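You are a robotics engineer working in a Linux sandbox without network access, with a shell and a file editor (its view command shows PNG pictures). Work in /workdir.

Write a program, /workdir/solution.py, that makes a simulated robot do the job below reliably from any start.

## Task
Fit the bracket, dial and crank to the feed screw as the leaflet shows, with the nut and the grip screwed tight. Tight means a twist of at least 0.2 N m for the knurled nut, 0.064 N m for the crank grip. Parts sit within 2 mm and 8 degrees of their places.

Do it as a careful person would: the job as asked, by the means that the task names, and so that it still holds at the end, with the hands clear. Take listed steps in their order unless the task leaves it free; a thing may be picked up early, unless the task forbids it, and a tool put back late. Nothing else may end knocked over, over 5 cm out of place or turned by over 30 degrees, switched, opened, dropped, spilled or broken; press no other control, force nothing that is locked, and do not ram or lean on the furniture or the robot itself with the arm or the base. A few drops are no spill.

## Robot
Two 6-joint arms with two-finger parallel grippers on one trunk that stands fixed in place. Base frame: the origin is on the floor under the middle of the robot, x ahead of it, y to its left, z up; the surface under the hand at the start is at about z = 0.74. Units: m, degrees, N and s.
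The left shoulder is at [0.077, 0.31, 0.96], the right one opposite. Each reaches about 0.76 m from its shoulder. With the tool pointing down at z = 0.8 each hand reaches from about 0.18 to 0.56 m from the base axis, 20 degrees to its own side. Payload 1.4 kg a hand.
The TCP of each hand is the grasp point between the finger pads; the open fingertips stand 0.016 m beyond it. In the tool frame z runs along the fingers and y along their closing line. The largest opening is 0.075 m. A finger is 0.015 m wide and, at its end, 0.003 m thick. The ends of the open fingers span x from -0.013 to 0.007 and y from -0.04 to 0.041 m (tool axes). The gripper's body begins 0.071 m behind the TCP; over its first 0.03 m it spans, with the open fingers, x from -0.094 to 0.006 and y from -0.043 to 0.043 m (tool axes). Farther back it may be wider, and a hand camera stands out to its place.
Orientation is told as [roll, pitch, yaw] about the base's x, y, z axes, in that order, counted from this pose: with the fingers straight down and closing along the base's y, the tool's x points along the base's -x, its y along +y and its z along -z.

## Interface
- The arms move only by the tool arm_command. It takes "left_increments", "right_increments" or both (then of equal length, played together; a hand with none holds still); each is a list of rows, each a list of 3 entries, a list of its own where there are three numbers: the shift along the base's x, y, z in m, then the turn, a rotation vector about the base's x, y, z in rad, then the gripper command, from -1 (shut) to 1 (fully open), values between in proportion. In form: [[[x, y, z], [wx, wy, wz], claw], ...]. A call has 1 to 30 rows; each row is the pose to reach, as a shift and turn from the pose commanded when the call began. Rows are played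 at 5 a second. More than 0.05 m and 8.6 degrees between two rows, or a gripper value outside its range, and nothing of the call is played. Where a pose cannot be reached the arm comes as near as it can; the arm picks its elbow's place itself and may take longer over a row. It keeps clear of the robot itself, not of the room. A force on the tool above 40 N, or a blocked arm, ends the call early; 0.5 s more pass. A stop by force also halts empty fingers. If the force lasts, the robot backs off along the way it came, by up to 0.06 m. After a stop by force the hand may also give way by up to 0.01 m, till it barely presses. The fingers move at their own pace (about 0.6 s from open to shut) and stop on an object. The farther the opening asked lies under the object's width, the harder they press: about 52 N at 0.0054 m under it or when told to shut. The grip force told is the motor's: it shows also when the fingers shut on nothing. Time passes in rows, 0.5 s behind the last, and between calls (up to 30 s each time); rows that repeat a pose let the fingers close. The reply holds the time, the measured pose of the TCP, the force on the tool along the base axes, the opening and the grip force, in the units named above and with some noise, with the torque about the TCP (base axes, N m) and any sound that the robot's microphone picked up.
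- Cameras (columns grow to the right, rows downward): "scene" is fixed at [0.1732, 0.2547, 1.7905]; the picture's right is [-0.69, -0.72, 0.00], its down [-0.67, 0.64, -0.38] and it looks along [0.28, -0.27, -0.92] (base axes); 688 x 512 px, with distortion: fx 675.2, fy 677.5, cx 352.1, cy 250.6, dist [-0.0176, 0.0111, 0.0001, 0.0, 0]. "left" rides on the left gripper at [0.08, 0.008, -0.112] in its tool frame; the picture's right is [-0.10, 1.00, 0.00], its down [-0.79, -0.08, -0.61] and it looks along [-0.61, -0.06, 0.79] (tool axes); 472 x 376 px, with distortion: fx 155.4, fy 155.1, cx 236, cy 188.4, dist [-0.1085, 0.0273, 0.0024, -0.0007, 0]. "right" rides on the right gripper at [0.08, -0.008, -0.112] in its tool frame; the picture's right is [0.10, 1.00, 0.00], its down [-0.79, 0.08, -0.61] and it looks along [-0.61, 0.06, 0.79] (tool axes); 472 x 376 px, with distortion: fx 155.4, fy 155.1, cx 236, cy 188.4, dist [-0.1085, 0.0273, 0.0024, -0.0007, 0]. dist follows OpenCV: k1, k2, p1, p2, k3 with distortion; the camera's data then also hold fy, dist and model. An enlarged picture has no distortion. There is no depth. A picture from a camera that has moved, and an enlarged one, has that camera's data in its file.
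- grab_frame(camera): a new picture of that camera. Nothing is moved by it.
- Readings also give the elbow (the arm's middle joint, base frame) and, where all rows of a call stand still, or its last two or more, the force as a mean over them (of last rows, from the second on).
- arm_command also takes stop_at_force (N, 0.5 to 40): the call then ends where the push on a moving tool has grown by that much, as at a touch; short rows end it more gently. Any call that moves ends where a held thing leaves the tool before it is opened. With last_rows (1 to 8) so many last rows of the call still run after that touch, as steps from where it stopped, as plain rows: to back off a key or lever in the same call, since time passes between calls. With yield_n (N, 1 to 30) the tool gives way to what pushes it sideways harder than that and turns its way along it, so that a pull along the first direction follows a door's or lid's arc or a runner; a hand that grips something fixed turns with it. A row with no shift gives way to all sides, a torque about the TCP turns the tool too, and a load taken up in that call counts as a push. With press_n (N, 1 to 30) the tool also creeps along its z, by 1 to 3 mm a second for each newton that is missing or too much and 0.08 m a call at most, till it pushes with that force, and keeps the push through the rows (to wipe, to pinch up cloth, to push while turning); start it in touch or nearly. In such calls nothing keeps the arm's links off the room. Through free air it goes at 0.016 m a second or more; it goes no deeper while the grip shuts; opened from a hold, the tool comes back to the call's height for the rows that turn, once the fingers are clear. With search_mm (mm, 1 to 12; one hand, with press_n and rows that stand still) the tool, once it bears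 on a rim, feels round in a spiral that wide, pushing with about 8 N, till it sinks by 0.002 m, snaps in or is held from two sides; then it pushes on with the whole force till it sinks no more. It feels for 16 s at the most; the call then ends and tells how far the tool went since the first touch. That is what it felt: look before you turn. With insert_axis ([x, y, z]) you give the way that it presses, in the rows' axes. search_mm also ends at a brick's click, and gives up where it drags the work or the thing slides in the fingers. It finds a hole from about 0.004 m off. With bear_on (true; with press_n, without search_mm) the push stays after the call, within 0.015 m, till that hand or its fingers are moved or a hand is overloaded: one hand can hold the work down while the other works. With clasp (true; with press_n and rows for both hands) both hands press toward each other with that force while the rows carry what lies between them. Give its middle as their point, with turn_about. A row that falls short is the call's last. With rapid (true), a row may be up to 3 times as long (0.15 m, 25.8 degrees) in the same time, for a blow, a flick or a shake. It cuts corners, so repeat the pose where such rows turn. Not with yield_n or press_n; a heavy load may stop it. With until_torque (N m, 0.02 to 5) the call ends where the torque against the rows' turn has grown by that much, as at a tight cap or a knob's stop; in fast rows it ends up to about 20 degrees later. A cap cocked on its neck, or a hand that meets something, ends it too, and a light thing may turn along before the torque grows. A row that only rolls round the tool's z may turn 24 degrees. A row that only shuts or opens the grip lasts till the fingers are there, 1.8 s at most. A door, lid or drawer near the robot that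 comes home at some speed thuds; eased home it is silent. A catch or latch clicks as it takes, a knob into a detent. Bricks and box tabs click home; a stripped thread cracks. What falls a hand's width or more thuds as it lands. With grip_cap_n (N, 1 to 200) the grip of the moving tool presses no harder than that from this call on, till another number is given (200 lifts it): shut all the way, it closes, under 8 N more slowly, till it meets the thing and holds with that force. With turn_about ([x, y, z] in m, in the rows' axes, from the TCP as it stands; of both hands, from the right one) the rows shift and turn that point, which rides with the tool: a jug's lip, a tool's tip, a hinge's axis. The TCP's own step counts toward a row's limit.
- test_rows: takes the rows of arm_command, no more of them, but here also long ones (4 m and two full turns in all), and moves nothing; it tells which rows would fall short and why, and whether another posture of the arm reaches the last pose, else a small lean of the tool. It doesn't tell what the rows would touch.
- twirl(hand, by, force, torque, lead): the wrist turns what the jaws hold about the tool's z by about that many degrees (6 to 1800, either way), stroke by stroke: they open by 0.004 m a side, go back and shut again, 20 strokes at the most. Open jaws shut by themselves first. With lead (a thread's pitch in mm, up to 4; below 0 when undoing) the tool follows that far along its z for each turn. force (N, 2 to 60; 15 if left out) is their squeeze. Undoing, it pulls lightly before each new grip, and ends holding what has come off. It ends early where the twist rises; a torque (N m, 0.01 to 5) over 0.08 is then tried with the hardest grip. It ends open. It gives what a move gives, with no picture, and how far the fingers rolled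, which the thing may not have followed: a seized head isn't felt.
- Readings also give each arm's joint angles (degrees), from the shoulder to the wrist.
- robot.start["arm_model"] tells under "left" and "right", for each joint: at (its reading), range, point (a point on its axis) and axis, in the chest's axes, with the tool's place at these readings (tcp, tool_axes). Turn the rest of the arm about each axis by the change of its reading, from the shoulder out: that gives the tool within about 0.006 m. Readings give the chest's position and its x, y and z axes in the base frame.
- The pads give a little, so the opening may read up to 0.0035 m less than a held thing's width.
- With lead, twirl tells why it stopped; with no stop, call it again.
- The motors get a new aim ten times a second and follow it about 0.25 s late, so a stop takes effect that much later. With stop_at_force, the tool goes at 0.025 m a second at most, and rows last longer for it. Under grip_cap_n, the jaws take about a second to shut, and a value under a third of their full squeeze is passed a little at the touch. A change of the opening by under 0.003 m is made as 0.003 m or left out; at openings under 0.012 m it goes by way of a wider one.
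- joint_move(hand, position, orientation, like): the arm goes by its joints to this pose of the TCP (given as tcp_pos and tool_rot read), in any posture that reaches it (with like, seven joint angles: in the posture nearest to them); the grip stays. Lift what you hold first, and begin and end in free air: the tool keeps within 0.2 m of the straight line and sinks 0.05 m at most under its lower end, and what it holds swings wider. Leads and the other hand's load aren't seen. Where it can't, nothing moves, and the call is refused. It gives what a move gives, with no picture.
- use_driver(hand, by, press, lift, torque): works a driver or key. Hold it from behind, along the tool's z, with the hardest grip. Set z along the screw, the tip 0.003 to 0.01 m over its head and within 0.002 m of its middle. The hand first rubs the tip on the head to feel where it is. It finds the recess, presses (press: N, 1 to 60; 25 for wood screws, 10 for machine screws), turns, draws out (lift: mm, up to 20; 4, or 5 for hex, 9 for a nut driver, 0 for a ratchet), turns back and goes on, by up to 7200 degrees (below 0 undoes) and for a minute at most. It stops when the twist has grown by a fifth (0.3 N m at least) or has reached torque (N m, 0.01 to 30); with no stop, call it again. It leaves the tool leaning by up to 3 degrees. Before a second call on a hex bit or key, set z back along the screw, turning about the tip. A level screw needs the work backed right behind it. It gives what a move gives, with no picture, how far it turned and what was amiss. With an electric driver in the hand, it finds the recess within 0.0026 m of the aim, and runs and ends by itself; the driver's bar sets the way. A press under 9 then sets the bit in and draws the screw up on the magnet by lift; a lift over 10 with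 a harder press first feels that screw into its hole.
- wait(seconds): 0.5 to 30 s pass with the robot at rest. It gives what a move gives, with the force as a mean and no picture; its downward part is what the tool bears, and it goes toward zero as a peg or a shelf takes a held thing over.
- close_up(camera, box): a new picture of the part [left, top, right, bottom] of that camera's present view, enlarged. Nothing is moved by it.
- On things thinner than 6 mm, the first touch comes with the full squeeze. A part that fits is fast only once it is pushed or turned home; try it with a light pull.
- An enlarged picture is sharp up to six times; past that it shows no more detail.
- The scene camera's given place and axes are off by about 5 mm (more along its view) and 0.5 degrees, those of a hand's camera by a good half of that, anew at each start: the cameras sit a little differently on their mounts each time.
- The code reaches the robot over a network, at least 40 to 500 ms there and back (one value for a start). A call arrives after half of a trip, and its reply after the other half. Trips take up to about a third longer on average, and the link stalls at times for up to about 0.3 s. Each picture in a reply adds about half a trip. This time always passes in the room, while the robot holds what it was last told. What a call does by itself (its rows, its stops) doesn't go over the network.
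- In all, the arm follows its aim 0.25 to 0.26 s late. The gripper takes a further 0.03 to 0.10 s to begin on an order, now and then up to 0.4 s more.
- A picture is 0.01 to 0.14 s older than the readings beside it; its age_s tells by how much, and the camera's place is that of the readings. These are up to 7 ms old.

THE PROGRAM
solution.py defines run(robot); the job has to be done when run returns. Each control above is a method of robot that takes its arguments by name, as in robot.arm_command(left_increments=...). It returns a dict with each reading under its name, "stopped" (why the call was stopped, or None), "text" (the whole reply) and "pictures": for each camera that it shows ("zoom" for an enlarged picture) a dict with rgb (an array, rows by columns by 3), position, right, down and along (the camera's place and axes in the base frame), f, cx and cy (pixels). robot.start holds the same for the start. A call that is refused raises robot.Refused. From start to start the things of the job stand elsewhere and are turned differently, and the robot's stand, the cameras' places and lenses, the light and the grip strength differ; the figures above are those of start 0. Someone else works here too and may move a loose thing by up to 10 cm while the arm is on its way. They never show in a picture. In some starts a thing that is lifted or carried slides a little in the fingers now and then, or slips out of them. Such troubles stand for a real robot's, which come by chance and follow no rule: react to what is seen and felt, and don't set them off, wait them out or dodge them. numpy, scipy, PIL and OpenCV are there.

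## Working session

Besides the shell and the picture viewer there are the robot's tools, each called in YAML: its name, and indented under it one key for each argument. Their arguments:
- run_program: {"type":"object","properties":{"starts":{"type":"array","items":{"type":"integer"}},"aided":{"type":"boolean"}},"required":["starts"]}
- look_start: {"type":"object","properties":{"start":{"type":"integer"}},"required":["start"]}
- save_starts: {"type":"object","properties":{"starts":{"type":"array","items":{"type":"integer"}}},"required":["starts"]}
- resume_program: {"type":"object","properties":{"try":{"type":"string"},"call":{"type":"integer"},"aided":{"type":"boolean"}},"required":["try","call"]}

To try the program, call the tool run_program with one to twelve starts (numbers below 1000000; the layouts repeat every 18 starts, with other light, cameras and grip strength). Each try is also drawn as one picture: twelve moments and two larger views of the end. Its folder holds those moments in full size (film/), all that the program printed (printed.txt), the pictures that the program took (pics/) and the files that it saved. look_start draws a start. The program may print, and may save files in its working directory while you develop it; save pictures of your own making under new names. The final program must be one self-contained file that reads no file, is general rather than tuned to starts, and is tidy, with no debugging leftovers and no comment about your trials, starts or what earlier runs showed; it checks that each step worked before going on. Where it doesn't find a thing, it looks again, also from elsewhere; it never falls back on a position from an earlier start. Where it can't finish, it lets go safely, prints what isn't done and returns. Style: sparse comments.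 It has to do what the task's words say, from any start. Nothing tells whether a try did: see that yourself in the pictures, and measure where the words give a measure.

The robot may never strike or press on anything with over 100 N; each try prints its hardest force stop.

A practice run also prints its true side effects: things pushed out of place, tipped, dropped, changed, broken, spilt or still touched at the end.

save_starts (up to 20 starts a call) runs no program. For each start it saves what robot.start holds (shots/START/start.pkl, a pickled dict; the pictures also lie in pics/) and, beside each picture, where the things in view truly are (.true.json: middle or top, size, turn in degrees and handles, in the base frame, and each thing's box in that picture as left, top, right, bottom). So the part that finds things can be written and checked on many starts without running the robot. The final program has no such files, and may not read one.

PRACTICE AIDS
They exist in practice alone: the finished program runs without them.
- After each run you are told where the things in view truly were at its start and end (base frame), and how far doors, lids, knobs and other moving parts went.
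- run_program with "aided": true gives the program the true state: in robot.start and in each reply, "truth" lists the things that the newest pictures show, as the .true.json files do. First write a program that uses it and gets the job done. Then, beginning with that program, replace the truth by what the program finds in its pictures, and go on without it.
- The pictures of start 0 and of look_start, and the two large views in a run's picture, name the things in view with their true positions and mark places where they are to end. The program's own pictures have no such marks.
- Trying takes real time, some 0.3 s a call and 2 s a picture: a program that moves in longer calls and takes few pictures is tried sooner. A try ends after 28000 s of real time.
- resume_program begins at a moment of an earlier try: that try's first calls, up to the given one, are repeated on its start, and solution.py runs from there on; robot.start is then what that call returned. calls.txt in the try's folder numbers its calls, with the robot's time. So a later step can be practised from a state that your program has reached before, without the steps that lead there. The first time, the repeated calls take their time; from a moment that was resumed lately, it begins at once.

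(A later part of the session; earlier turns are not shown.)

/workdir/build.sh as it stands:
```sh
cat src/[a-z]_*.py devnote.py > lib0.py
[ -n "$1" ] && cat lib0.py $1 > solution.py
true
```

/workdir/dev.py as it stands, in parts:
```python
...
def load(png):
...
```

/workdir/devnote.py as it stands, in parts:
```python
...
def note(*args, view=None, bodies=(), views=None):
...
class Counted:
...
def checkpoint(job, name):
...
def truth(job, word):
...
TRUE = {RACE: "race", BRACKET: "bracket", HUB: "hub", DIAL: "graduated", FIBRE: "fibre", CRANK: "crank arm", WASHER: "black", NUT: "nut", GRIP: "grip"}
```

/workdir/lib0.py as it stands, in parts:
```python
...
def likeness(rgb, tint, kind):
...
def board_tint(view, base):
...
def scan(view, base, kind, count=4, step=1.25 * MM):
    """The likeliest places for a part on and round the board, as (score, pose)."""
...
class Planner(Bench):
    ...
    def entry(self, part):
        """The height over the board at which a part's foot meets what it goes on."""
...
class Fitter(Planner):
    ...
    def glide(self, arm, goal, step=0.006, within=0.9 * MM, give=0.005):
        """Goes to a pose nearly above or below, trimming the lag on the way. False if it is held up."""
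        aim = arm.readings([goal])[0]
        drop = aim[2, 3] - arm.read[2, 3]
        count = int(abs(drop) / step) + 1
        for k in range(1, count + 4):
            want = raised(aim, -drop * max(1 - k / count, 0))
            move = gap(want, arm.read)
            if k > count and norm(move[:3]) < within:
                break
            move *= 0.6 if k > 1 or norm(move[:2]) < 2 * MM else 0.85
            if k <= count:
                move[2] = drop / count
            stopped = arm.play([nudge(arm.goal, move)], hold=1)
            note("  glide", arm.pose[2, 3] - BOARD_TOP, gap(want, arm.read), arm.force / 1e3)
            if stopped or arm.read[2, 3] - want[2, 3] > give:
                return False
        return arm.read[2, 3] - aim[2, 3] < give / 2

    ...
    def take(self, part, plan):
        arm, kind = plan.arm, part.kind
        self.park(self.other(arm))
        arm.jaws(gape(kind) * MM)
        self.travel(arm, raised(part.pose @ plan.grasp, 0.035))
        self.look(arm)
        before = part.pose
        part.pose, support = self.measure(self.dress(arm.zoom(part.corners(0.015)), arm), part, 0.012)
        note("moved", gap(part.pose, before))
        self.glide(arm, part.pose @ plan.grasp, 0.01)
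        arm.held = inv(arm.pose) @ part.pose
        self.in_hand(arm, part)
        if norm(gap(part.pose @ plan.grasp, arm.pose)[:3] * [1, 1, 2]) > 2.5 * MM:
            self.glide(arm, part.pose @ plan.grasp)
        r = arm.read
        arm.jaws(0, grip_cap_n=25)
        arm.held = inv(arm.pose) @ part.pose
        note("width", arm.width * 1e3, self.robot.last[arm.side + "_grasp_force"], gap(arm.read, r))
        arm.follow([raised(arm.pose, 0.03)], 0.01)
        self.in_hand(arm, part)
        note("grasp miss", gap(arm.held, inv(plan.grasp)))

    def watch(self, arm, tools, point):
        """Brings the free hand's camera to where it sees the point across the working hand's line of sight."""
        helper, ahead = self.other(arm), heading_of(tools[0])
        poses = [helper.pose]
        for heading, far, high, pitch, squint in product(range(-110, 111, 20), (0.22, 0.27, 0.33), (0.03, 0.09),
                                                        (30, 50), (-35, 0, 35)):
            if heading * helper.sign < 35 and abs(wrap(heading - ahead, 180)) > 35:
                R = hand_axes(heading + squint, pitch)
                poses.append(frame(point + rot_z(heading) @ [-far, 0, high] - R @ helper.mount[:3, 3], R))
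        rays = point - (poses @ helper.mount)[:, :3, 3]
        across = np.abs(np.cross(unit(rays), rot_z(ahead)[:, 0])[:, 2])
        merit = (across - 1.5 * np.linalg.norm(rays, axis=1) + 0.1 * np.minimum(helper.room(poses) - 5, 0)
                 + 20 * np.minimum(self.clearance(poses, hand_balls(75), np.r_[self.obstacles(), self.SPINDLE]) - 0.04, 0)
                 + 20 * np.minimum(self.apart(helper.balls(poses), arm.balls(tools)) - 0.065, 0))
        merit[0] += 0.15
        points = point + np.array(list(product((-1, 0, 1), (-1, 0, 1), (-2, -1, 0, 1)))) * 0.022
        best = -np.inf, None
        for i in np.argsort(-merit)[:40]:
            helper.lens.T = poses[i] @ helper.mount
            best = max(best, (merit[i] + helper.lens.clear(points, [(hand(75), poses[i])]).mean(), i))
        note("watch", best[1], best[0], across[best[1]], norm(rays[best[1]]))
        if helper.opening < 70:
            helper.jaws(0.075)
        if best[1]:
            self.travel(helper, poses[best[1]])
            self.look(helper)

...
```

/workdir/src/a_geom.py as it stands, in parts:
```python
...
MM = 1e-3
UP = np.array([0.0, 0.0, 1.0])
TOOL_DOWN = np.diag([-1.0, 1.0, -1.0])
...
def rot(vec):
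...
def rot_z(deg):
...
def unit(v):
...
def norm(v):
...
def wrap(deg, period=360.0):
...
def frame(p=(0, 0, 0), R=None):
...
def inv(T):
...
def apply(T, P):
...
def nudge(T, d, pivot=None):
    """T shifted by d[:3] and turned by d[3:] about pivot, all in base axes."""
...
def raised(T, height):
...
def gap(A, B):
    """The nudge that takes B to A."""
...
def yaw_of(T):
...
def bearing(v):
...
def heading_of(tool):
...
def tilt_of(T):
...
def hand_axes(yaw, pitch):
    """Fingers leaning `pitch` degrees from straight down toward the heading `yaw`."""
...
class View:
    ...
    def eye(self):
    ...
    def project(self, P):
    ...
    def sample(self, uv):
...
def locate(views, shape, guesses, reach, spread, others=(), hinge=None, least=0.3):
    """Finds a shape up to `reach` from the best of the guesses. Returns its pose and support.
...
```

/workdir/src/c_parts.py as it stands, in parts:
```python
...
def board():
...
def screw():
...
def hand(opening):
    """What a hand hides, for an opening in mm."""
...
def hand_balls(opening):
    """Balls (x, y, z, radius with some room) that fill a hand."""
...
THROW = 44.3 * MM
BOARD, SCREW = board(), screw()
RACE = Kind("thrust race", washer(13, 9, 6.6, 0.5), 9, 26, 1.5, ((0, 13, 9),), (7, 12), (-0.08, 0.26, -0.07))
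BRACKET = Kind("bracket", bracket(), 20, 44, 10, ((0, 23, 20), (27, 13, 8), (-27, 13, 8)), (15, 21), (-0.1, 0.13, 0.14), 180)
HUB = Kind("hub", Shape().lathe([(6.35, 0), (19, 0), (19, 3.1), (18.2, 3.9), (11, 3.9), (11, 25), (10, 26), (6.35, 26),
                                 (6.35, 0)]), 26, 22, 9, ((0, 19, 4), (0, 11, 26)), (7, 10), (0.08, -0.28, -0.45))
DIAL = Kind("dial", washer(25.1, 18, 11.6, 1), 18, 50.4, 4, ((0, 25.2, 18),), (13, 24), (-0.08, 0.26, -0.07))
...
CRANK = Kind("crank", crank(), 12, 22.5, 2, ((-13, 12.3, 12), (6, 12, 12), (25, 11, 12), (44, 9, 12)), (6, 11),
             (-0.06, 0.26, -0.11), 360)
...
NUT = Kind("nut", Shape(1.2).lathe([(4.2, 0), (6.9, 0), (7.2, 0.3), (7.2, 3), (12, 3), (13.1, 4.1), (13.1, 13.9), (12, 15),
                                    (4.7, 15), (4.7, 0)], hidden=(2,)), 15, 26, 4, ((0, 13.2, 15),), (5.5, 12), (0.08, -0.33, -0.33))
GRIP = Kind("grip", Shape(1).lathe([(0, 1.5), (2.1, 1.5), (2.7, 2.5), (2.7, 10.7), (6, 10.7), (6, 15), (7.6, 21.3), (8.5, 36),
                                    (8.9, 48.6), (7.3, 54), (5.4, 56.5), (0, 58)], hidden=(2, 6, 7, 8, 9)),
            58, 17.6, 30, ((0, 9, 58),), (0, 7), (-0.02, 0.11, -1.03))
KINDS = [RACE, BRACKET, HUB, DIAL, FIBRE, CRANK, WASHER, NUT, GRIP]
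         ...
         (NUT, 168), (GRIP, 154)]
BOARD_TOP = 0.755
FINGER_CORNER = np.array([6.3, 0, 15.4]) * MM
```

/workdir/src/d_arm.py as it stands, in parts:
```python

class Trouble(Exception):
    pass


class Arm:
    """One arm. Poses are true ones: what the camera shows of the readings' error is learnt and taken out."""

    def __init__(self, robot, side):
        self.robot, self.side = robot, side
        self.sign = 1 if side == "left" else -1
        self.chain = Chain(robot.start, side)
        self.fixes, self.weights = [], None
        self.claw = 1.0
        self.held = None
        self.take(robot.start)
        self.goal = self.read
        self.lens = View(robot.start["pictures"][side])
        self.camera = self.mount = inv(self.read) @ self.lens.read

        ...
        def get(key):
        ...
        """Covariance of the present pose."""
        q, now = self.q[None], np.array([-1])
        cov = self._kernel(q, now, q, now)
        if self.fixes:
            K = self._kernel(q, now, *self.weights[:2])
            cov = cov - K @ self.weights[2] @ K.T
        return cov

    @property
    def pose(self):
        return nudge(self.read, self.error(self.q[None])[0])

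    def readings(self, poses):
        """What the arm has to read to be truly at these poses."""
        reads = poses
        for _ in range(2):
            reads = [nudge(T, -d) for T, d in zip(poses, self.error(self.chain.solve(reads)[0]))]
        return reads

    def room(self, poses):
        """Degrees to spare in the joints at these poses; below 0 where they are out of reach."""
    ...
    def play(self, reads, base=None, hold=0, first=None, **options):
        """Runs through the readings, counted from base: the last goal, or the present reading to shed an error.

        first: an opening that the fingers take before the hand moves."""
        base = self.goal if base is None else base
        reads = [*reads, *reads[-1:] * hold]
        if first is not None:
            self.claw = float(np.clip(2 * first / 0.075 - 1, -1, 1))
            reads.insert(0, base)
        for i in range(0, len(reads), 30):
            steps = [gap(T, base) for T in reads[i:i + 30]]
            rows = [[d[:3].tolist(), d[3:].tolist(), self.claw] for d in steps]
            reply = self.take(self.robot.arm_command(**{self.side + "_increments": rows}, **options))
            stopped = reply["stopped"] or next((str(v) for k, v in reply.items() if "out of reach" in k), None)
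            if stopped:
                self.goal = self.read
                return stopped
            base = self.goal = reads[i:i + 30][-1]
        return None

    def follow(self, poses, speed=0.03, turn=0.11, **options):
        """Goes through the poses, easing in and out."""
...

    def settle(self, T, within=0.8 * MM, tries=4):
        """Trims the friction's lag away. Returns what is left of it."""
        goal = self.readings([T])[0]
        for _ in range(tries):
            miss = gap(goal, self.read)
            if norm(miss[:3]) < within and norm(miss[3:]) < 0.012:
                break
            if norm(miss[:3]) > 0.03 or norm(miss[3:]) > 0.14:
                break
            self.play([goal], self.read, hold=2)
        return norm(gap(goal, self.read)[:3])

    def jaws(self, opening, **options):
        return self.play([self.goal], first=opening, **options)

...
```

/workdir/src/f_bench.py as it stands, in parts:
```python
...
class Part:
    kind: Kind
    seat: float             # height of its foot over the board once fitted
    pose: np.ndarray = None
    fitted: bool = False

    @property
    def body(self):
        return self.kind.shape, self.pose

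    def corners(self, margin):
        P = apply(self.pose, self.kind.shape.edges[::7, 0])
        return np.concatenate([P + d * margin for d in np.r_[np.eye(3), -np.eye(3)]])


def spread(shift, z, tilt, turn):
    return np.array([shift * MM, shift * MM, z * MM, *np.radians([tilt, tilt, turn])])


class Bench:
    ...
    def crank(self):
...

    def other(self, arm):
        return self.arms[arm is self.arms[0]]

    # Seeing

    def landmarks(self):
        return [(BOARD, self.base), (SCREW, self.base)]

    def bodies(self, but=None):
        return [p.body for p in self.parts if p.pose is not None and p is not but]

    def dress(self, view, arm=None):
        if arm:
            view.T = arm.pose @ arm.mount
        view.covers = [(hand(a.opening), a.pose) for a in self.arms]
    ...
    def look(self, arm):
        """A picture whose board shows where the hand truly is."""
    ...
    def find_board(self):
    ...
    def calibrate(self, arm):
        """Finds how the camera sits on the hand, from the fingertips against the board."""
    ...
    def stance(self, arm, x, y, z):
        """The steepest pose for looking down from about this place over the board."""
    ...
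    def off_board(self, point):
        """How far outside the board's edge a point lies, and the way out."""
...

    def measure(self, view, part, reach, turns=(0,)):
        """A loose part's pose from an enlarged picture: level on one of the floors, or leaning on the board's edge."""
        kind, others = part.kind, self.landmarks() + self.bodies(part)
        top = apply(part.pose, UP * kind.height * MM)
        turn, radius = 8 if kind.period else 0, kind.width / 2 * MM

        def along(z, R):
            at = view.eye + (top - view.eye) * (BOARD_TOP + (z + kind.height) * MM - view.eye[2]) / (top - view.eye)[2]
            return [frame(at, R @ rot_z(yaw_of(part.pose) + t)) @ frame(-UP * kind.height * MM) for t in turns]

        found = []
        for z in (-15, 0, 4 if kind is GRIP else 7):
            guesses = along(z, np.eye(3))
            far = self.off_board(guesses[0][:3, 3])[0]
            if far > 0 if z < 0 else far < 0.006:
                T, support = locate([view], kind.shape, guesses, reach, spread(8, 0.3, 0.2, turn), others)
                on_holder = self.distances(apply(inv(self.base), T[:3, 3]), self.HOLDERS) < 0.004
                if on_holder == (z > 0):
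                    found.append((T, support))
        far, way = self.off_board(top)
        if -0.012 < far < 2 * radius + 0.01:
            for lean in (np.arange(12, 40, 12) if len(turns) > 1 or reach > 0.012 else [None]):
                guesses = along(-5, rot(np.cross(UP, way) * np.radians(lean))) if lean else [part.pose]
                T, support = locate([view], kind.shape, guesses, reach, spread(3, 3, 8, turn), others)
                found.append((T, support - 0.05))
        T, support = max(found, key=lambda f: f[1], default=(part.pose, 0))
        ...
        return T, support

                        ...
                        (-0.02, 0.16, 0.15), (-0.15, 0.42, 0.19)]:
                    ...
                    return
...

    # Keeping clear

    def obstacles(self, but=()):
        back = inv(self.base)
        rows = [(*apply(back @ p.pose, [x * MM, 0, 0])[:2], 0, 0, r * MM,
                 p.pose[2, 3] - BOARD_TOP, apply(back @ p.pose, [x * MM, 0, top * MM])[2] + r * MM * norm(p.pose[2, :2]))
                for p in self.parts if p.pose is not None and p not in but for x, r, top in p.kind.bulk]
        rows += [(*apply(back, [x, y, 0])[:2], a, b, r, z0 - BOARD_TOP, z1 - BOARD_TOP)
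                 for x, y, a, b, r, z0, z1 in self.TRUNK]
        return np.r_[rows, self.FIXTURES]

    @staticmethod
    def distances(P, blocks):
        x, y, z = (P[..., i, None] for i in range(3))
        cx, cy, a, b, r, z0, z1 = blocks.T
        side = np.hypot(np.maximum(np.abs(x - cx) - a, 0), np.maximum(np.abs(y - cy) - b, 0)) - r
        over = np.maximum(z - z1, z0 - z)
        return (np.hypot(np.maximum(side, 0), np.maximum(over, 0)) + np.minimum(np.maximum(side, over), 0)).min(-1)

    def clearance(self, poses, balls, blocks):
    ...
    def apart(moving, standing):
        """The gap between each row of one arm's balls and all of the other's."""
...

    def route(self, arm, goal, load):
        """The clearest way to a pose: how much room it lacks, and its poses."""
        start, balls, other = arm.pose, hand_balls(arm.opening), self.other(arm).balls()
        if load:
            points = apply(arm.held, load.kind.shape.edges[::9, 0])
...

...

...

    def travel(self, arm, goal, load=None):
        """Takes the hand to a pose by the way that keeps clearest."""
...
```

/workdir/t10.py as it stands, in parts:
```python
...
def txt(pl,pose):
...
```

View /workdir/runs/026_start18/film.png

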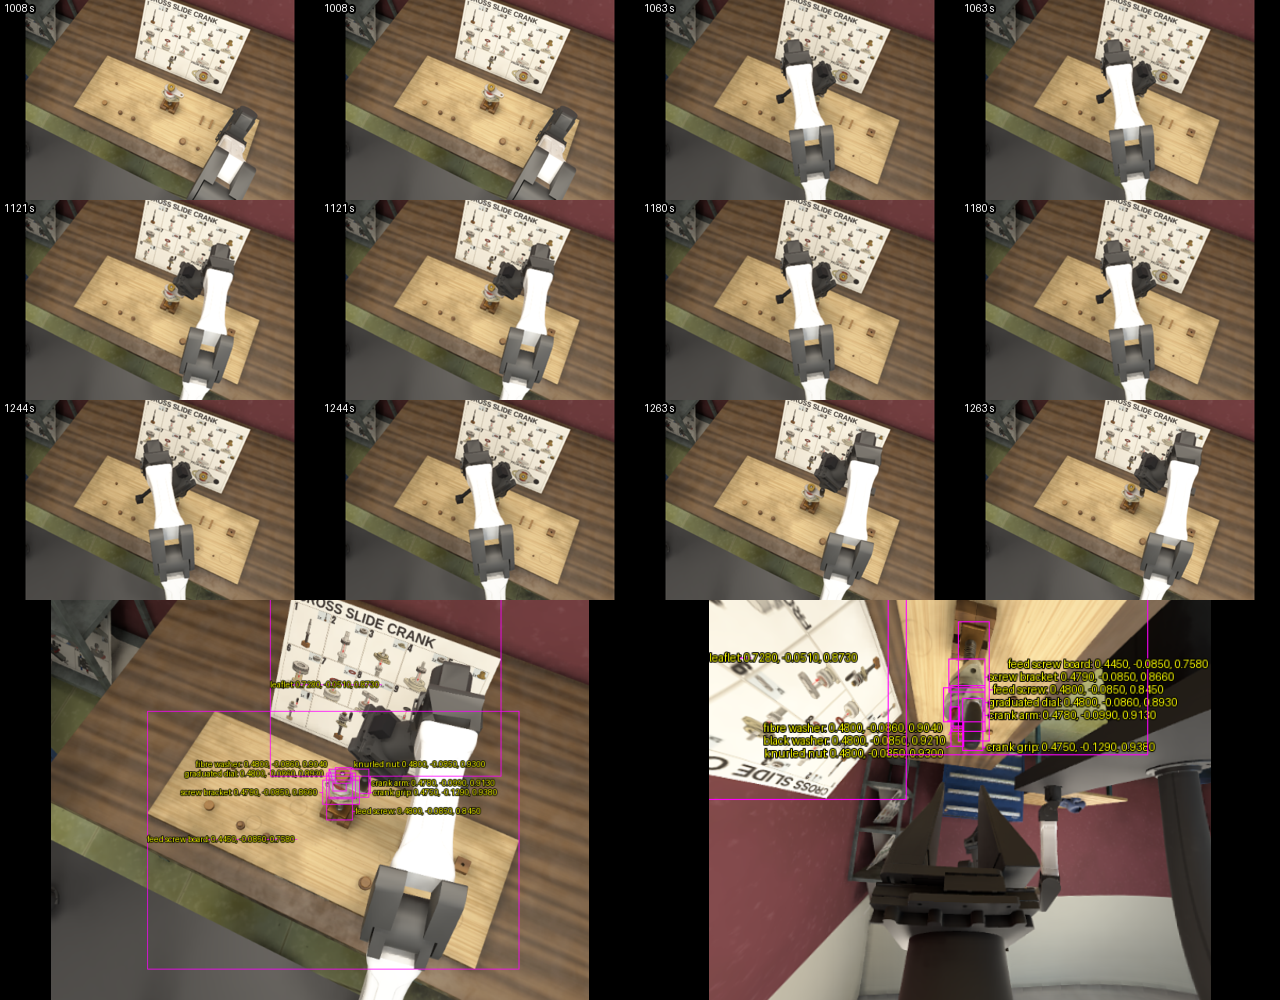

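```bash
cd /workdir && nproc && cat e15.py && cat t10.py && ls runs shots | head -80
```

```text
2
def run(robot):
    b=restore(robot,'/workdir/runs/020_start18/state_turned4.pkl')
    p=b.parts[8];arm=b.plan_now.arm;helper=b.other(arm)
    G=grasp(NUT,0,45)
    def at(z,h): return b.base@frame([0,0,z],rot_z(h))@G
    trims=np.zeros((2,6));hs=np.linspace(100,-45,19)
    arm.jaws(.04);z=.1723;b.glide(arm,at(z,100));arm.goal=arm.read
    for k in range(12):
        for way in(0,1):
            zs=np.linspace(z,z-.0005,19) if way==0 else np.full(19,z)
            reads=arm.readings([at(zz,h) for zz,h in zip(zs,hs[::1-2*way])])
            t=b.robot.t
            st=arm.play([nudge(T,trims[way]) for T in reads[1:]],first=.04*way)
            miss=gap(reads[-1],arm.read);trims[way]+=.6*miss*[1,1,1,.5,.5,0]
            note(way,st,b.robot.t-t,'miss',miss,'M',arm.moment,'F',arm.force/1e3,arm.width*1e3)
            z=max(z-.00025,.168)
        arm.zoom(apply(b.base,[(0,0,.15),(0,0,.19)]));truth(b,'nut')
        checkpoint(b,f'k{k}')
from dev import *
from t8 import names
import time
SS={}
for ks,v in {(0,4):(.48,-.085),(1,):(.48,.115),(2,6,7,13):(.53,-.035),(3,11):(.53,-.085),(5,):(.58,.015),(8,17):(.48,.015),(9,):(.53,.115),(10,):(.58,-.085),(12,):(.48,-.035),(14,):(.48,.065),(15,):(.53,.015),(16,):(.53,.065)}.items():
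    for k in ks: SS[k]=v
class Rb: pass
def bench(s,cls=Planner):
    rb=Rb();rb.start=pickle.load(open(f'shots/{s}/start.pkl','rb'));b=cls(rb);tr={}
    for f in glob.glob('shots/*/pics/*.true.json'):
        if int(f.split('/')[1])%18==s%18:
            for t in json.load(open(f))['things']: tr[t['name'],round(t['centre'][1],2)]=t
    tr=list(tr.values());
    b.base=frame([*SS[s%18],.755])
    hold={RACE:[(-.115,.11,.007),(-.115,.17,.007)],FIBRE:[(-.115,-.11,.007)],WASHER:[(-.115,-.175,.007)],CRANK:[(0,-.1485,.007)],GRIP:[(0,-.27,.004)]}
    for p in b.parts:
        if p.kind in hold: p.pose=b.base@frame(hold[p.kind].pop(0),rot_z(-90));continue
        ts=[t for t in tr if names.get(t['name']) is p.kind]
        if not ts: print('no',p.kind.name);continue
        t=ts[0];R=rot([0,-np.radians(t['tilt']),0])@rot_z(t['yaw']);p.pose=frame(t['centre'],R)@frame([0,0,-p.kind.height/2e3])
    return b
def txt(pl,pose):
    hd=lambda T:np.degrees(np.arctan2(T[1,1],T[0,1]))-90
    return f"{pl.arm.side[0]}{pl.merit:.0f} p{np.degrees(np.arccos(-pl.grasp[2,2])):.0f} {wrap(hd(pose@pl.grasp)):.0f}>{wrap(hd(pl.target@pl.grasp)):.0f}"
if __name__=='__main__':
  for s in map(int,sys.argv[1:]) if sys.argv[1:] else range(18):
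    b=bench(s);t0=time.time();out=[]
    for p in b.parts:
        if p.pose is None: continue
        pl=b.plan(p,p.pose);o=p.kind.name[:2].upper()+' '
        if not pl or pl.merit<1:
            f=b.plan_ferry(p)
            if f: o+='{'+txt(f,p.pose)+'}';p.pose=f.target;pl=b.plan(p,p.pose)
        out.append(o+(txt(pl,p.pose) if pl else 'NONE'));p.pose=b.seat(p,-90);p.fitted=True
    print(s,'|'.join(out),f'{time.time()-t0:.0f}s',flush=True)
runs:
001_start0
003_start13
003_start17
003_start6
005_start12
006_start0
007_start0
008_start12
008_start14
008_start15
008_start17
008_start26
008_start8
009_start0
009_start26
010_start18
010_start19
010_start23
010_start27
010_start28
010_start30
010_start34
010_start35
011_start0
012_start28
012_start35
013_start18
014_start18
015_start18
016_start18
017_start18
018_start18
019_start18
020_start18
021_start18
022_start18
023_start18
024_start18
025_start18
026_start18

shots:
0
1
10
1000
1001
1002
11
12
13
14
15
16
17
18
19
2
28
3
4
5
6
7
8
9
```

```bash
cd /workdir && cp -r src src_v1 && cat e12.py | head -30 && cat dev.py t14.py && python - <<'E'
import pickle,numpy as np
s=pickle.load(open('shots/0/start.pkl','rb'))
print(s['arm_model']['right']['range'])
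E
grep -h "STOPPED\|SHORT\|TEXT" runs/*/notes.txt | cut -d' ' -f2- | cut -c1-220 | sed 's/[0-9.]\+/N/g' | sort | uniq -c | sort -rn | head
```

```text
def run(robot):
    b=restore(robot,'/workdir/runs/016_start18/state_done6.pkl')
    p=b.parts[7];p.pose=None
    b.survey([p])
    plan=b.plan_now=b.plan(p,p.pose)
    b.take(p,plan)
    b.slide_on(p,plan)
    checkpoint(b,'done7')
    p=b.parts[8]
    plan=b.plan_now=b.plan(p,p.pose)
    b.take(p,plan)
    arm=plan.arm;pitch=np.degrees(np.arccos(-plan.grasp[2,2]))
    hs=b.sweep(arm,p,pitch);note('sweep',hs[0],hs[-1],pitch)
    def at(z,h): return b.base@frame([0,0,z],rot_z(h-heading_of(inv(arm.held))))@inv(arm.held)
    b.travel(arm,at(.2,hs[-1]),p);b.look(arm)
    b.watch(arm,[at(.18,h) for h in hs[::-4]],apply(b.base,[0,0,.181]))
    b.gauge(arm,p,.181)
    b.glide(arm,at(.186,hs[-1]))
    b.gauge(arm,p,.181);truth(b,'nut')
    checkpoint(b,'nuthover')
    for z in (.182,.178,.175):
        ok=b.glide(arm,at(z,hs[-1]));b.gauge(arm,p,.181,0);truth(b,'nut');note(ok,arm.force/1e3)
    checkpoint(b,'nutdown')
import sys,json,pickle,glob,os
sys.path.insert(0,'/workdir/src')
from lib0 import *
from PIL import Image
from mont import mont
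np.set_printoptions(precision=2,suppress=True,linewidth=160)
def load(png):
    d=json.load(open(png[:-4]+'.json')); d['rgb']=np.array(Image.open(png).convert('RGB')); return View(d)
def draw(v,bodies,scale=2,crop=None,col=(0,255,0),im=None,occl=None):
    if im is None: im=cv2.resize(v.rgb,None,fx=scale,fy=scale,interpolation=cv2.INTER_CUBIC)
    for s,T in bodies:
        P,t,rim=v.contour(s,T,bodies if occl is None else occl)
        for (x,y),r in zip(v.project(P)*scale-.5,rim):
            cv2.circle(im,(int(round(x*16)),int(round(y*16))),10,col if r else (0,200,255),-1,cv2.LINE_AA,4)
    if crop: im=im[int(crop[1]*scale):int(crop[3]*scale),int(crop[0]*scale):int(crop[2]*scale)]
    return im
from dev import *
import lib0
def S(run,name): return lib0.restore(None,f'runs/{run}/state_{name}.pkl')
def views(run,name,n=2):
    b=S(run,name);call=pickle.load(open(f'runs/{run}/state_{name}.pkl','rb'))
    t=open(f'runs/{run}/state_{name}.pkl','rb');ts=os.path.getmtime(t.name)
    out=[]
    for f in sorted(glob.glob(f'runs/{run}/pics/*zoom.png')):
        v=load(f)
        for a in b.arms:
            if norm(gap(v.read,a.read@a.camera))<2e-4: out.append((a,b.dress(v,a),f))
    return b,out
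if __name__=='__main__':
  ims=[]
  for run,name in (('017_start18','hover7'),('017_start18','nuthover'),('015_start18','hover0')):
    b,vs=views(run,name);a,v,f=[x for x in vs if x[0] is b.plan_now.arm][-1]
    T,s=locate([v],SCREW,[b.base],.005,spread(1.5,1.5,.01,.01),b.bodies(),least=.03);print(f,s,gap(T,b.base)*1e3)
    im=draw(v,[(SCREW,T)],4,occl=[(SCREW,T)]+b.bodies());x,y=(v.project(apply(T,[0,0,.176]))*4).astype(int)
    im=np.pad(im,((400,400),(400,400),(0,0)));ims.append(im[y+400-350:y+400+350,x+400-200:x+400+200][::-1,::-1])
  Image.fromarray(np.hstack(ims)).save('/tmp/m.png')
[[-148.0, 173.0], [-88.0, 118.0], [0.0, 0.0], [2.0, 175.0], [-88.0, 88.0], [2.0, 178.0], [-118.0, 118.0]]
     12 TEXT N N times; it has an f, cx and cy of its own
      4 STOPPED N stopped in row N (right hand): the torque grew by the amount asked; the commanded pose is now the measured one
      1 TEXT N taken
      1 SHORT N left  row N (row N: the arm would meet the other arm; short by N m and N degrees)
```

```bash
cd /workdir && python - <<'E'
import re
def sub(path, old, new, count=1):
    s=open(path).read()
    assert s.count(old)>=1, (path, old)
    open(path,'w').write(s.replace(old,new,count))

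sub('src/c_parts.py','''BOARD_TOP = 0.755
FINGER_CORNER = np.array([6.3, 0, 15.4]) * MM
''','''LEADS = {NUT: 1.25 * MM, GRIP: 1.0 * MM}
# The tilts, other than upright, at which a part can lie.
RESTS = {NUT: (180, 90), GRIP: (88,), HUB: (110,), RACE: (90,), DIAL: (90,)}
BOARD_TOP = 0.755
FINGER_CORNER = np.array([6.3, 0, 15.4]) * MM
PAD = np.array([1, 0, 10]) * MM


def lowest(kind, pose):
    return apply(pose, kind.shape.edges[:, 0])[:, 2].min()


def resting(kind, point, yaw, tilt):
    """A part on the floor at that point, its top tilted toward the heading yaw."""
    R = rot_z(yaw) @ rot([0, np.radians(tilt), 0])
    return frame(point - np.r_[R[:2, 2] * kind.height * MM / 2, lowest(kind, frame(R=R))], R)
''')

sub('src/d_arm.py','''class Trouble(Exception):
    pass
''','''class Trouble(Exception):
    """A step didn't work."""


class Lost(Trouble):
    """A part isn't where it was thought to be."""
''')
sub('src/d_arm.py','''        self.held = None
''','''        self.load = self.held = None    # the part between the fingers, and its pose in the tool's frame
''')
sub('src/d_arm.py','''            if stopped:
                self.goal = self.read
                return stopped
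            base = self.goal = reads[i:i + 30][-1]
        return None
''','''            base = self.goal = self.read if stopped else reads[i:i + 30][-1]
            self.check_load()
            if stopped:
                return stopped
        return None

    def check_load(self):
        part = self.load
        if part:
            part.pose = self.pose @ self.held
            if not -5 < self.width / MM - part.kind.width < 3:
                self.load = None
                raise Lost(f"the {part.kind.name} isn't between the fingers")
''')
s=open('src/d_arm.py').read()
a=s.index('    def settle('); b=s.index('    def jaws(')
open('src/d_arm.py','w').write(s[:a]+s[b:])

sub('src/f_bench.py','''    def corners(self, margin):''','''    @property
    def middle(self):
        return apply(self.pose, UP * self.kind.height * MM / 2)

    def corners(self, margin):''')
sub('src/f_bench.py','''    def other(self, arm):
        return self.arms[arm is self.arms[0]]
''','''    def other(self, arm):
        return self.arms[arm is self.arms[0]]

    def seat(self, part, yaw=0):
        at = apply(self.base, UP * part.seat)
        if part.kind is GRIP:
            at[:2] = apply(self.crank.pose, [THROW, 0, 0])[:2]
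        return frame(at, self.base[:3, :3] @ rot_z(yaw))

    def threaded(self, part):
        """Whether a part is on the screw, or in the crank's hole, however far down."""
        off = gap(part.pose, self.seat(part))
        return norm(off[:2]) < 0.006 and -0.006 < off[2] < entry(part) - part.seat and tilt_of(part.pose) < 30
''')
sub('src/f_bench.py','''def spread(shift''','''def entry(part):
    """The height over the board at which a part's foot meets what it goes on."""
    return 0.164 if part.kind is GRIP else 0.181


def spread(shift''')

s=open('src/f_bench.py').read()
a=s.index('    def measure('); b=s.index('    # Keeping clear')
s=s[:a]+'''    def measure(self, view, part, reach, turns=(0,), tilt=0):
        """A loose part's pose from an enlarged picture: on one of the floors, or leaning on the board's edge."""
        kind, others = part.kind, self.landmarks() + self.bodies(part)
        middle, ray = UP * kind.height * MM / 2, part.middle - view.eye
        turn, radius = 8 if kind.period or 0 < tilt < 180 else 0, kind.width / 2 * MM
        yaw = bearing(part.pose[:2, 2]) if 0 < tilt < 180 else yaw_of(part.pose) if kind.period else 0

        def along(z, lean=None):
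            poses = [resting(kind, UP * (BOARD_TOP + z * MM), yaw + t, tilt) for t in turns]
            mid = apply(poses[0], middle)
            at = view.eye + ray * (mid[2] - view.eye[2]) / ray[2]
            return [nudge(T, np.r_[at - mid, np.zeros(3) if lean is None else lean], mid) for T in poses]

        found = []
        for z in (-15, 0) if tilt else (-15, 0, 5.5 if kind is GRIP else 7):
            guesses = along(z)
            far = self.off_board(apply(guesses[0], middle))[0]
            if far > 0 if z < 0 else far < 0.006:
                T, support = locate([view], kind.shape, guesses, reach, spread(8, 0.3, 2 if turn and tilt else 0.2, turn), others)
                on_holder = self.distances(apply(inv(self.base), T[:3, 3]), self.HOLDERS) < 0.004
                if tilt or on_holder == (z > 0):
                    found.append((T, support))
        far, way = self.off_board(part.middle)
        if tilt in (0, 180) and -0.012 < far < 2 * radius + 0.01:
            for lean in (np.arange(12, 40, 12) if reach > 0.012 else [None]):
                guesses = along(-5, np.cross(UP, way) * np.radians(lean)) if lean else [part.pose]
                T, support = locate([view], kind.shape, guesses, reach, spread(3, 3, 8, turn), others)
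                found.append((T, support - 0.05))
        T, support = max(found, key=lambda f: f[1], default=(part.pose, 0))
        note("measure", kind.name, tilt, [f[1] for f in found], apply(inv(self.base), T[:3, 3]), tilt_of(T), yaw_of(T), view=view, bodies=[(kind.shape, T)])
        return T, support

    def identify(self, view, part, lying):
        """The pose and support of a part that may lie any way round."""
        kind = part.kind
        turns = np.arange(0, kind.period, 15 if kind is BRACKET else 180) if kind.period else [0]
        found = [self.measure(view, part, 0.018, turns)]
        for tilt in RESTS.get(kind, ()):
            if tilt == 180:
                found.append(self.measure(view, part, 0.018, tilt=tilt))
            elif lying and found[0][1] < 0.8:
                found.append(self.measure(view, part, 0.018, np.arange(0, 360, 15), tilt))
        return max(found, key=lambda f: f[1])

    def spot(self, arm, lying=False):
        """Looks for the parts whose places aren't known, from where the arm is."""
        view = self.look(arm)
        missing = {p.kind for p in self.parts if p.pose is None}
        hints = [(score * (0.6 if kind in (GRIP, CRANK) else 1), kind, T) for kind in KINDS if kind in missing
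                 for score, T in scan(view, self.base, kind) if score > (0.15 if lying else 0.27)]
        for score, kind, T in sorted(hints, key=lambda h: -h[0]):
            part = next((p for p in self.parts if p.kind is kind and p.pose is None), None)
            ray = apply(T, UP * kind.height * MM) - view.eye
            floor = view.eye + ray * (BOARD_TOP + MM - view.eye[2]) / ray[2]
            x = apply(inv(self.base), T[:3, 3])[0]
            if part is None or not -0.3 < x < 0.135 or not view.clear(floor[None], self.landmarks() + self.bodies())[0]:
                continue
            part.pose = T
            zoom = self.dress(arm.zoom(part.corners(0.02)))
            part.pose, support = self.identify(zoom, part, lying)
            a = np.arange(24) * np.pi / 12
            face = np.c_[np.cos(a), np.sin(a), 0 * a] * np.mean(kind.face) * MM + UP * kind.height * MM
            if tilt_of(part.pose) > 45:
                face = (face - UP * kind.height * MM / 2) * [1, 1, 0] + UP * kind.height * MM / 2
            colour = likeness(view.sample(view.project(apply(part.pose, face))), board_tint(view, self.base), kind).mean()
            note("spot", kind.name, score, support, colour, tilt_of(part.pose))
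            if support < 0.66 or colour < 0.1:
                part.pose = None

    def survey(self, wanted, near=None):
        """Looks from one place after another till the wanted parts are found; first round the point `near`."""
        places = [(arm, x, y * arm.sign, z)
                  for x, y, z in [(-0.11, 0.2, 0.19), (-0.13, 0.06, 0.24), (-0.05, 0.33, 0.17), (-0.2, 0.2, 0.19),
                                  (-0.02, 0.16, 0.15), (-0.15, 0.42, 0.19)] for arm in self.arms]
        if near is not None:
            x, y, _ = apply(inv(self.base), near)
            places.sort(key=lambda p: np.hypot(p[1] + 0.04 - x, p[2] - y))
            places.insert(0, (self.arms[int(near[1] < 0)], x - 0.04, y, 0.17 if abs(y) > 0.12 else 0.24))
        for arm, *place in places:
            if all(p.pose is not None for p in wanted):
                return
            self.park(self.other(arm))
            self.travel(arm, self.stance(arm, *place))
            self.spot(arm, near is not None)

'''+s[b:]
a=s.index('    def obstacles('); b=s.index('    @staticmethod\n    def distances')
s=s[:a]+'''    def obstacles(self, but=()):
        back, rows = inv(self.base), []
        for p in self.parts:
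            if p.pose is None or p in but:
                continue
            T = back @ p.pose
            if tilt_of(T) < 45:
                rows += [(*apply(T, [x * MM, 0, 0])[:2], 0, 0, r * MM, T[2, 3],
                          apply(T, [x * MM, 0, top * MM])[2] + r * MM * norm(T[2, :2])) for x, r, top in p.kind.bulk]
            else:
                P, mid = apply(back, p.corners(0)), apply(back, p.middle)[:2]
                rows.append((*mid, 0, 0, np.linalg.norm(P[:, :2] - mid, axis=1).max(), P[:, 2].min(), P[:, 2].max()))
        rows += [(*apply(back, [x, y, 0])[:2], a, b, r, z0 - BOARD_TOP, z1 - BOARD_TOP)
                 for x, y, a, b, r, z0, z1 in self.TRUNK]
        return np.r_[rows, self.FIXTURES]

'''+s[b:]
s=s.replace('''    def route(self, arm, goal, load):
        """The clearest way to a pose: how much room it lacks, and its poses."""
        start, balls, other = arm.pose, hand_balls(arm.opening), self.other(arm).balls()
''','''    def route(self, arm, goal):
        """The clearest way to a pose: how much room it lacks, and its poses."""
        start, balls, other, load = arm.pose, hand_balls(arm.opening), self.other(arm).balls(), arm.load
''')
a=s.index('    def travel(')
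s=s[:a]+'''    def travel(self, arm, goal, polite=False):
        """Takes the hand to a pose by the way that keeps clearest. The other hand makes room, unless polite."""
        other = self.other(arm)
        for _ in range(3):
            if norm(gap(goal, arm.pose) * [1, 1, 1, 0.1, 0.1, 0.1]) < 0.008:
                return
            lack, path = self.route(arm, goal)
            if not polite and self.apart(arm.balls(path), other.balls()).min() < 0.075:
                self.park(other)
                lack, path = self.route(arm, goal)
            note("travel", arm.side, goal[:3, 3], lack)
            stopped = arm.follow(path, hold=2)
            if not stopped or norm(gap(goal, arm.pose)[:3]) < 0.012:
                return
            if "other arm" not in stopped or polite:
                break
            self.park(other)
        raise Trouble(f"the {arm.side} arm was stopped on its way: {stopped}")

    def park(self, arm):
        self.travel(arm, frame([0.29, 0.43 * arm.sign, 1.03], hand_axes(10 * arm.sign, 15)), polite=True)
'''
open('src/f_bench.py','w').write(s)
E
cat > src/g_plan.py <<'E'


def gape(kind):
    """How wide the fingers open for a part, in mm."""
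    return round(kind.width + 14)


def grasp(kind, yaw, pitch):
    """The tool in a part's frame, with the pads' ends on the part's axis."""
    R = hand_axes(yaw, pitch)
    beyond = 0 if pitch > 55 else 4 if kind.height > 24 else 1
    point = rot_z(yaw) @ [beyond, 0, kind.hold + 7.6] + [16.5 * (kind is CRANK), 0, 0]
    return frame(point * MM - R @ PAD, R)


@dataclass
class Plan:
    merit: float
    arm: Arm
    grasp: np.ndarray
    target: np.ndarray      # where the part is to go


class Planner(Bench):
    """Chooses hand, lean and heading by reach and room."""

    def ease(self, arm, poses, lift, opening, blocks):
        """How well the hand can be at each pose and lifted above it; 0 is just enough, 10 is plenty."""
        both = [*poses, *(raised(T, lift) for T in poses)]
        room = arm.room(both) - 3
        clear = self.clearance(both, hand_balls(opening), blocks)
        return np.minimum(np.minimum(room * 0.8, 10), np.where(clear < 0, clear / MM, 4 + clear / MM)).reshape(2, -1).min(0)

    def pick_ease(self, arm, part, poses):
        aside = np.array([abs(wrap(heading_of(T) - bearing(T[:3, 3] - arm.chain.root))) for T in poses])
        blocks = self.obstacles([part])
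        if not self.threaded(part):
            blocks = np.r_[blocks, self.SPINDLE]
        return self.ease(arm, poses, 0.035, gape(part.kind), blocks) * (1 - aside / 600)

    def grasps(self, kind, pose, pitch):
        """The ways to close on a part with the hand at about this lean."""
        tilt = tilt_of(pose)
        over = frame(UP * kind.height * MM, rot([0, np.pi, 0]))
        if tilt > 135:
            return [over @ grasp(kind, yaw, pitch) for yaw in range(0, 360, 10)]
        if tilt > 45:
            down = bearing(-pose[2, :2])
            ways = [grasp(kind, down, tilt + pitch), over @ grasp(kind, 180 - down, 180 - tilt + pitch)]
        else:
            ways = [grasp(kind, yaw, pitch) for yaw in range(0, 360, 180 if kind is CRANK else 10)]
        foot = apply(inv(self.base), [*pose[:2, 3], lowest(kind, pose)])
        floor = foot[2] + BOARD_TOP if tilt > 45 or foot[2] < 0.003 else 0
        tips = np.array([FINGER_CORNER, [-0.005, 0, 0.016]])
        return [inv(pose) @ raised(pose @ G, max(0, floor + 0.6 * MM - apply(pose @ G, tips)[:, 2].min())) for G in ways]

    def yaws(self, part, G):
        """The turns that a part may be given on the screw."""
        if part.kind is BRACKET:
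            return np.array([93, -87])
        if part.kind is CRANK:
            return np.array([-90] if self.threaded(part) else [-90, -115, -130, -150, -65, -50, -30])
        return np.arange(-120, 121, 10) - heading_of(G)

    def plan(self, part, pose):
        """The best way to take the part from that pose straight to the screw."""
        kind, tilt, threaded = part.kind, tilt_of(pose), self.threaded(part)
        if tilt > 135:
            return None
        blocks = self.obstacles([p for p in self.parts if p.fitted or p is part])
        lift = (pose[2, 3] - BOARD_TOP if threaded else entry(part) + 0.015) + 0.005 - part.seat
        pitches = np.array([70, 80, 90]) - tilt if tilt > 45 else (45, 60, 72) if threaded else (45, 40, 52)
        best = Plan(-np.inf, None, None, None)
        for arm, pitch in product(self.arms, pitches):
            grasps = self.grasps(kind, pose, pitch)[:1 if tilt > 45 else None]
            picks = self.pick_ease(arm, part, [pose @ G for G in grasps])
            for i in np.argsort(-picks)[:None if kind.period else 1]:
                if picks[i] < max(0, best.merit - 2):
                    break
                G = grasps[i]
                yaws = self.yaws(part, G)
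                targets = [self.seat(part, yaw) for yaw in yaws]
                places = self.ease(arm, [T @ G for T in targets], lift, gape(kind), blocks)
                aside = np.abs(wrap(yaws + heading_of(G) + 35 * arm.sign - 40 * (kind in LEADS)))
                merit = np.minimum(places, picks[i]) + 0.1 * (places + picks[i]) - 0.01 * aside - 0.05 * abs(pitch - pitches[0])
                if kind is CRANK:
                    merit += 8 * (yaws == -90)
                j = np.where(places >= 0, merit, -np.inf).argmax()
                if places[j] >= 0 and merit[j] > best.merit:
                    best = Plan(merit[j], arm, G, targets[j])
        return best if best.arm else None

    def free_spots(self, part):
        """Empty patches of the board, the handiest first."""
        blocks = np.r_[self.obstacles([part]), self.SPINDLE]
        spots = np.array(list(product(np.arange(-0.14, 0.07, 0.035), np.arange(-0.315, 0.32, 0.035), [0.004])))
        size = max(part.kind.height / 2, *(abs(x) + r for x, r, _ in part.kind.bulk)) * MM
        spots = spots[self.distances(spots, blocks[blocks[:, 6] > MM]) > size + 0.012] * [1, 1, 0]
        return sorted(apply(self.base, spots), key=lambda p: 0.3 * norm(p - part.pose[:3, 3])
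                      + min(abs(norm((p - a.chain.root)[:2]) - 0.36) for a in self.arms))

    def puts(self, arm, part, G, spot):
        """The ways to set a held part down at a spot, as (ease, pose); only upright or on its side."""
        kind = part.kind
        headings = range(-110, 111, 20)
        poses = [] if kind is GRIP else [frame(spot, rot_z(h - heading_of(G))) for h in headings]
        for tilt in (t for t in RESTS.get(kind, ()) if t < 180):
            for h, side in product(headings, (0, 180)):
                # The axis is left leaning a little the way that it stands, and drops flat when let go.
                lean = 8 * (kind is NUT and tilt_of(part.pose) > 135)
                poses.append(resting(kind, spot, h + side, tilt + lean) @ frame(R=rot_z(side - heading_of(G))))
        ease = self.pick_ease(arm, part, [T @ G for T in poses])
        return sorted(((e, T) for e, T in zip(ease, poses) if e >= 2), key=lambda p: -p[0])

    def plan_ferry(self, part):
        """A way to set the part down on the board so that it can go on from there."""
        inverted, picks = tilt_of(part.pose) > 135, []
        for arm in self.arms:
            grasps = [G for pitch in ((52, 48) if inverted else (0, 15, 30, 45)) for G in self.grasps(part.kind, part.pose, pitch)]
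            ease = self.pick_ease(arm, part, [part.pose @ G for G in grasps])
            picks += [(ease[i], arm, grasps[i]) for i in np.argsort(-ease)[:3 if part.kind.period else 1] if ease[i] >= 0]
        best = None
        for spot in self.free_spots(part)[:40]:
            for ease, arm, G in sorted(picks, key=lambda p: -p[0])[:3]:
                for put, target in self.puts(arm, part, G, spot)[:6]:
                    if best and min(put, ease + 3) <= best.merit:
                        break
                    onward = self.plan(part, target)
                    if onward and (not best or min(put, ease + 3, onward.merit) > best.merit):
                        best = Plan(min(put, ease + 3, onward.merit), arm, G, target)
                    if best and best.merit >= min(6, ease + 3):
                        return best
        return best

    def sweep(self, arm, part, G):
        """The longest run of turns, falling, through which the hand can hold a part on its thread."""
        yaws = np.arange(130, -131, -5) - heading_of(G)
        ease = self.ease(arm, [self.seat(part, yaw) @ G for yaw in yaws], 0.01, gape(part.kind),
                         self.obstacles([p for p in self.parts if p.fitted or p is part]))
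        good = yaws[ease > 1]
        return max(np.split(good, np.flatnonzero(np.diff(good) < -6) + 1), key=len)

    def plan_strokes(self, part):
        """The hand, grasp and turns for screwing a part down."""
        options = [(arm, grasp(part.kind, 0, pitch), pitch) for pitch in (45, 55, 65, 75) for arm in self.arms]
        sweeps = [self.sweep(arm, part, G) for arm, G, _ in options]
        i = np.argmax([min(len(s), 29) - 0.1 * o[2] for s, o in zip(sweeps, options)])
        if len(sweeps[i]) < 8:
            raise Trouble(f"no hand can turn the {part.kind.name}")
        cut = max(0, len(sweeps[i]) - 29) // 2
        return *options[i][:2], sweeps[i][cut:cut + 29]
E
cat > src/h_work.py <<'E'


class Handler(Planner):
    """Picks parts up, measures them in the hand and sets them down."""

    def glide(self, arm, goal, step=0.006, within=0.9 * MM, give=0.005):
        """Goes to a pose nearly above or below, trimming the lag on the way. False if it is held up."""
        level = raised(goal, max(0, arm.pose[2, 3] - goal[2, 3]))
        off = gap(level, arm.pose)
        if norm(off[:2]) > 0.008 or norm(off[3:]) > 0.07:
            arm.follow([level], 0.01, 0.05)
        aim = arm.readings([goal])[0]
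        drop = aim[2, 3] - arm.read[2, 3]
        count = int(abs(drop) / step) + 1
        for k in range(1, count + 4):
            want = raised(aim, -drop * max(1 - k / count, 0))
            move = gap(want, arm.read)
            if k > count and norm(move[:3]) < within:
                break
            if norm(move[:3]) > 0.04 or norm(move[3:]) > 0.15:
                return False
            move *= 0.6 if k > 1 or norm(move[:2]) < 2 * MM else 0.85
            if k <= count:
                move[2] = drop / count
            stopped = arm.play([nudge(arm.goal, move)], hold=1)
            note("  glide", arm.pose[2, 3] - BOARD_TOP, gap(want, arm.read), arm.force / 1e3)
            if stopped or arm.read[2, 3] - want[2, 3] > give:
                return False
        return arm.read[2, 3] - aim[2, 3] < give / 2

    def find_held(self, arm, part, views, loose, pivots, others=()):
        """Updates how a part sits between the fingers; it may have slid or pivoted there."""
        pose, axis = arm.pose @ arm.held, arm.pose[:3, 1]
        T, support = locate(views, part.kind.shape, [pose], 0.006, spread(loose, loose, 0.2, 0.2), others, axis * pivots)
        if support < 0.6:
            guesses = [nudge(pose, np.r_[0, 0, 0, axis * a], apply(arm.pose, PAD)) for a in np.arange(-0.6, 0.7, 0.15)]
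            wide = locate(views, part.kind.shape, guesses, 0.012, spread(4, 4, 0.5, 0.5), others, axis * 0.1)
            if wide[1] > support + 0.08:
                T, support = wide
        note("held", support, gap(T, pose), "at", apply(inv(self.base), T[:3, 3]), tilt_of(T), views=views, bodies=[(part.kind.shape, T), *others])
        if support > 0.48:
            part.pose, arm.held = T, inv(arm.pose) @ T
        return support > 0.48

    def in_hand(self, arm, part):
        part.pose = arm.pose @ arm.held
        return self.find_held(arm, part, [self.dress(arm.zoom(part.corners(0.008)), arm)], 2, 0.05)

    def approach(self, arm, part, G):
        """Brings the open fingers round a part."""
        kind = part.kind
        arm.jaws(gape(kind) * MM)
        self.travel(arm, raised(part.pose @ G, 0.035))
        self.look(arm)
        if not self.threaded(part):
            tilt = min((0, *RESTS.get(kind, ())), key=lambda t: abs(t - tilt_of(part.pose)))
            pose, support = self.measure(self.dress(arm.zoom(part.corners(0.015)), arm), part, 0.012, tilt=tilt)
            if support < 0.55:
                raise Lost(f"the {kind.name} isn't where it was")
            if not kind.period:
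                pose = pose @ frame(R=rot_z(yaw_of(inv(pose) @ part.pose)))
            moved, part.pose = gap(pose, part.pose), pose
            note("moved", moved)
            if norm(moved[:3]) > 0.015 or norm(moved[3:]) > 0.25:
                raise Trouble(f"the {kind.name} lies otherwise than it seemed")
        for _ in range(2):
            free = self.glide(arm, part.pose @ G, 0.01)
            arm.held = inv(arm.pose) @ part.pose
            if not self.in_hand(arm, part) or not free and gap(arm.pose, part.pose @ G)[2] > 0.004:
                raise Lost(f"the fingers didn't get round the {kind.name}")
            if norm(gap(part.pose @ G, arm.pose)[:3] * [1, 1, 2]) < 2.5 * MM:
                break

    def take(self, arm, part, G):
        self.approach(arm, part, G)
        threaded = self.threaded(part)
        arm.jaws(0, grip_cap_n=25)
        arm.load, arm.held = part, inv(arm.pose) @ part.pose
        note("width", arm.width * 1e3, self.robot.last[arm.side + "_grasp_force"])
        arm.check_load()
        if not threaded:
            arm.follow([raised(arm.pose, 0.03)], 0.01)
            if not self.in_hand(arm, part):
                raise Trouble(f"the {part.kind.name} sits oddly in the fingers")
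        note("grasp miss", gap(arm.held, inv(G)))

    def release(self, arm, rise):
        """Opens the fingers and takes them up and away, backward too where the arm can't go straight up."""
        kind, arm.load = arm.load.kind if arm.load else None, None
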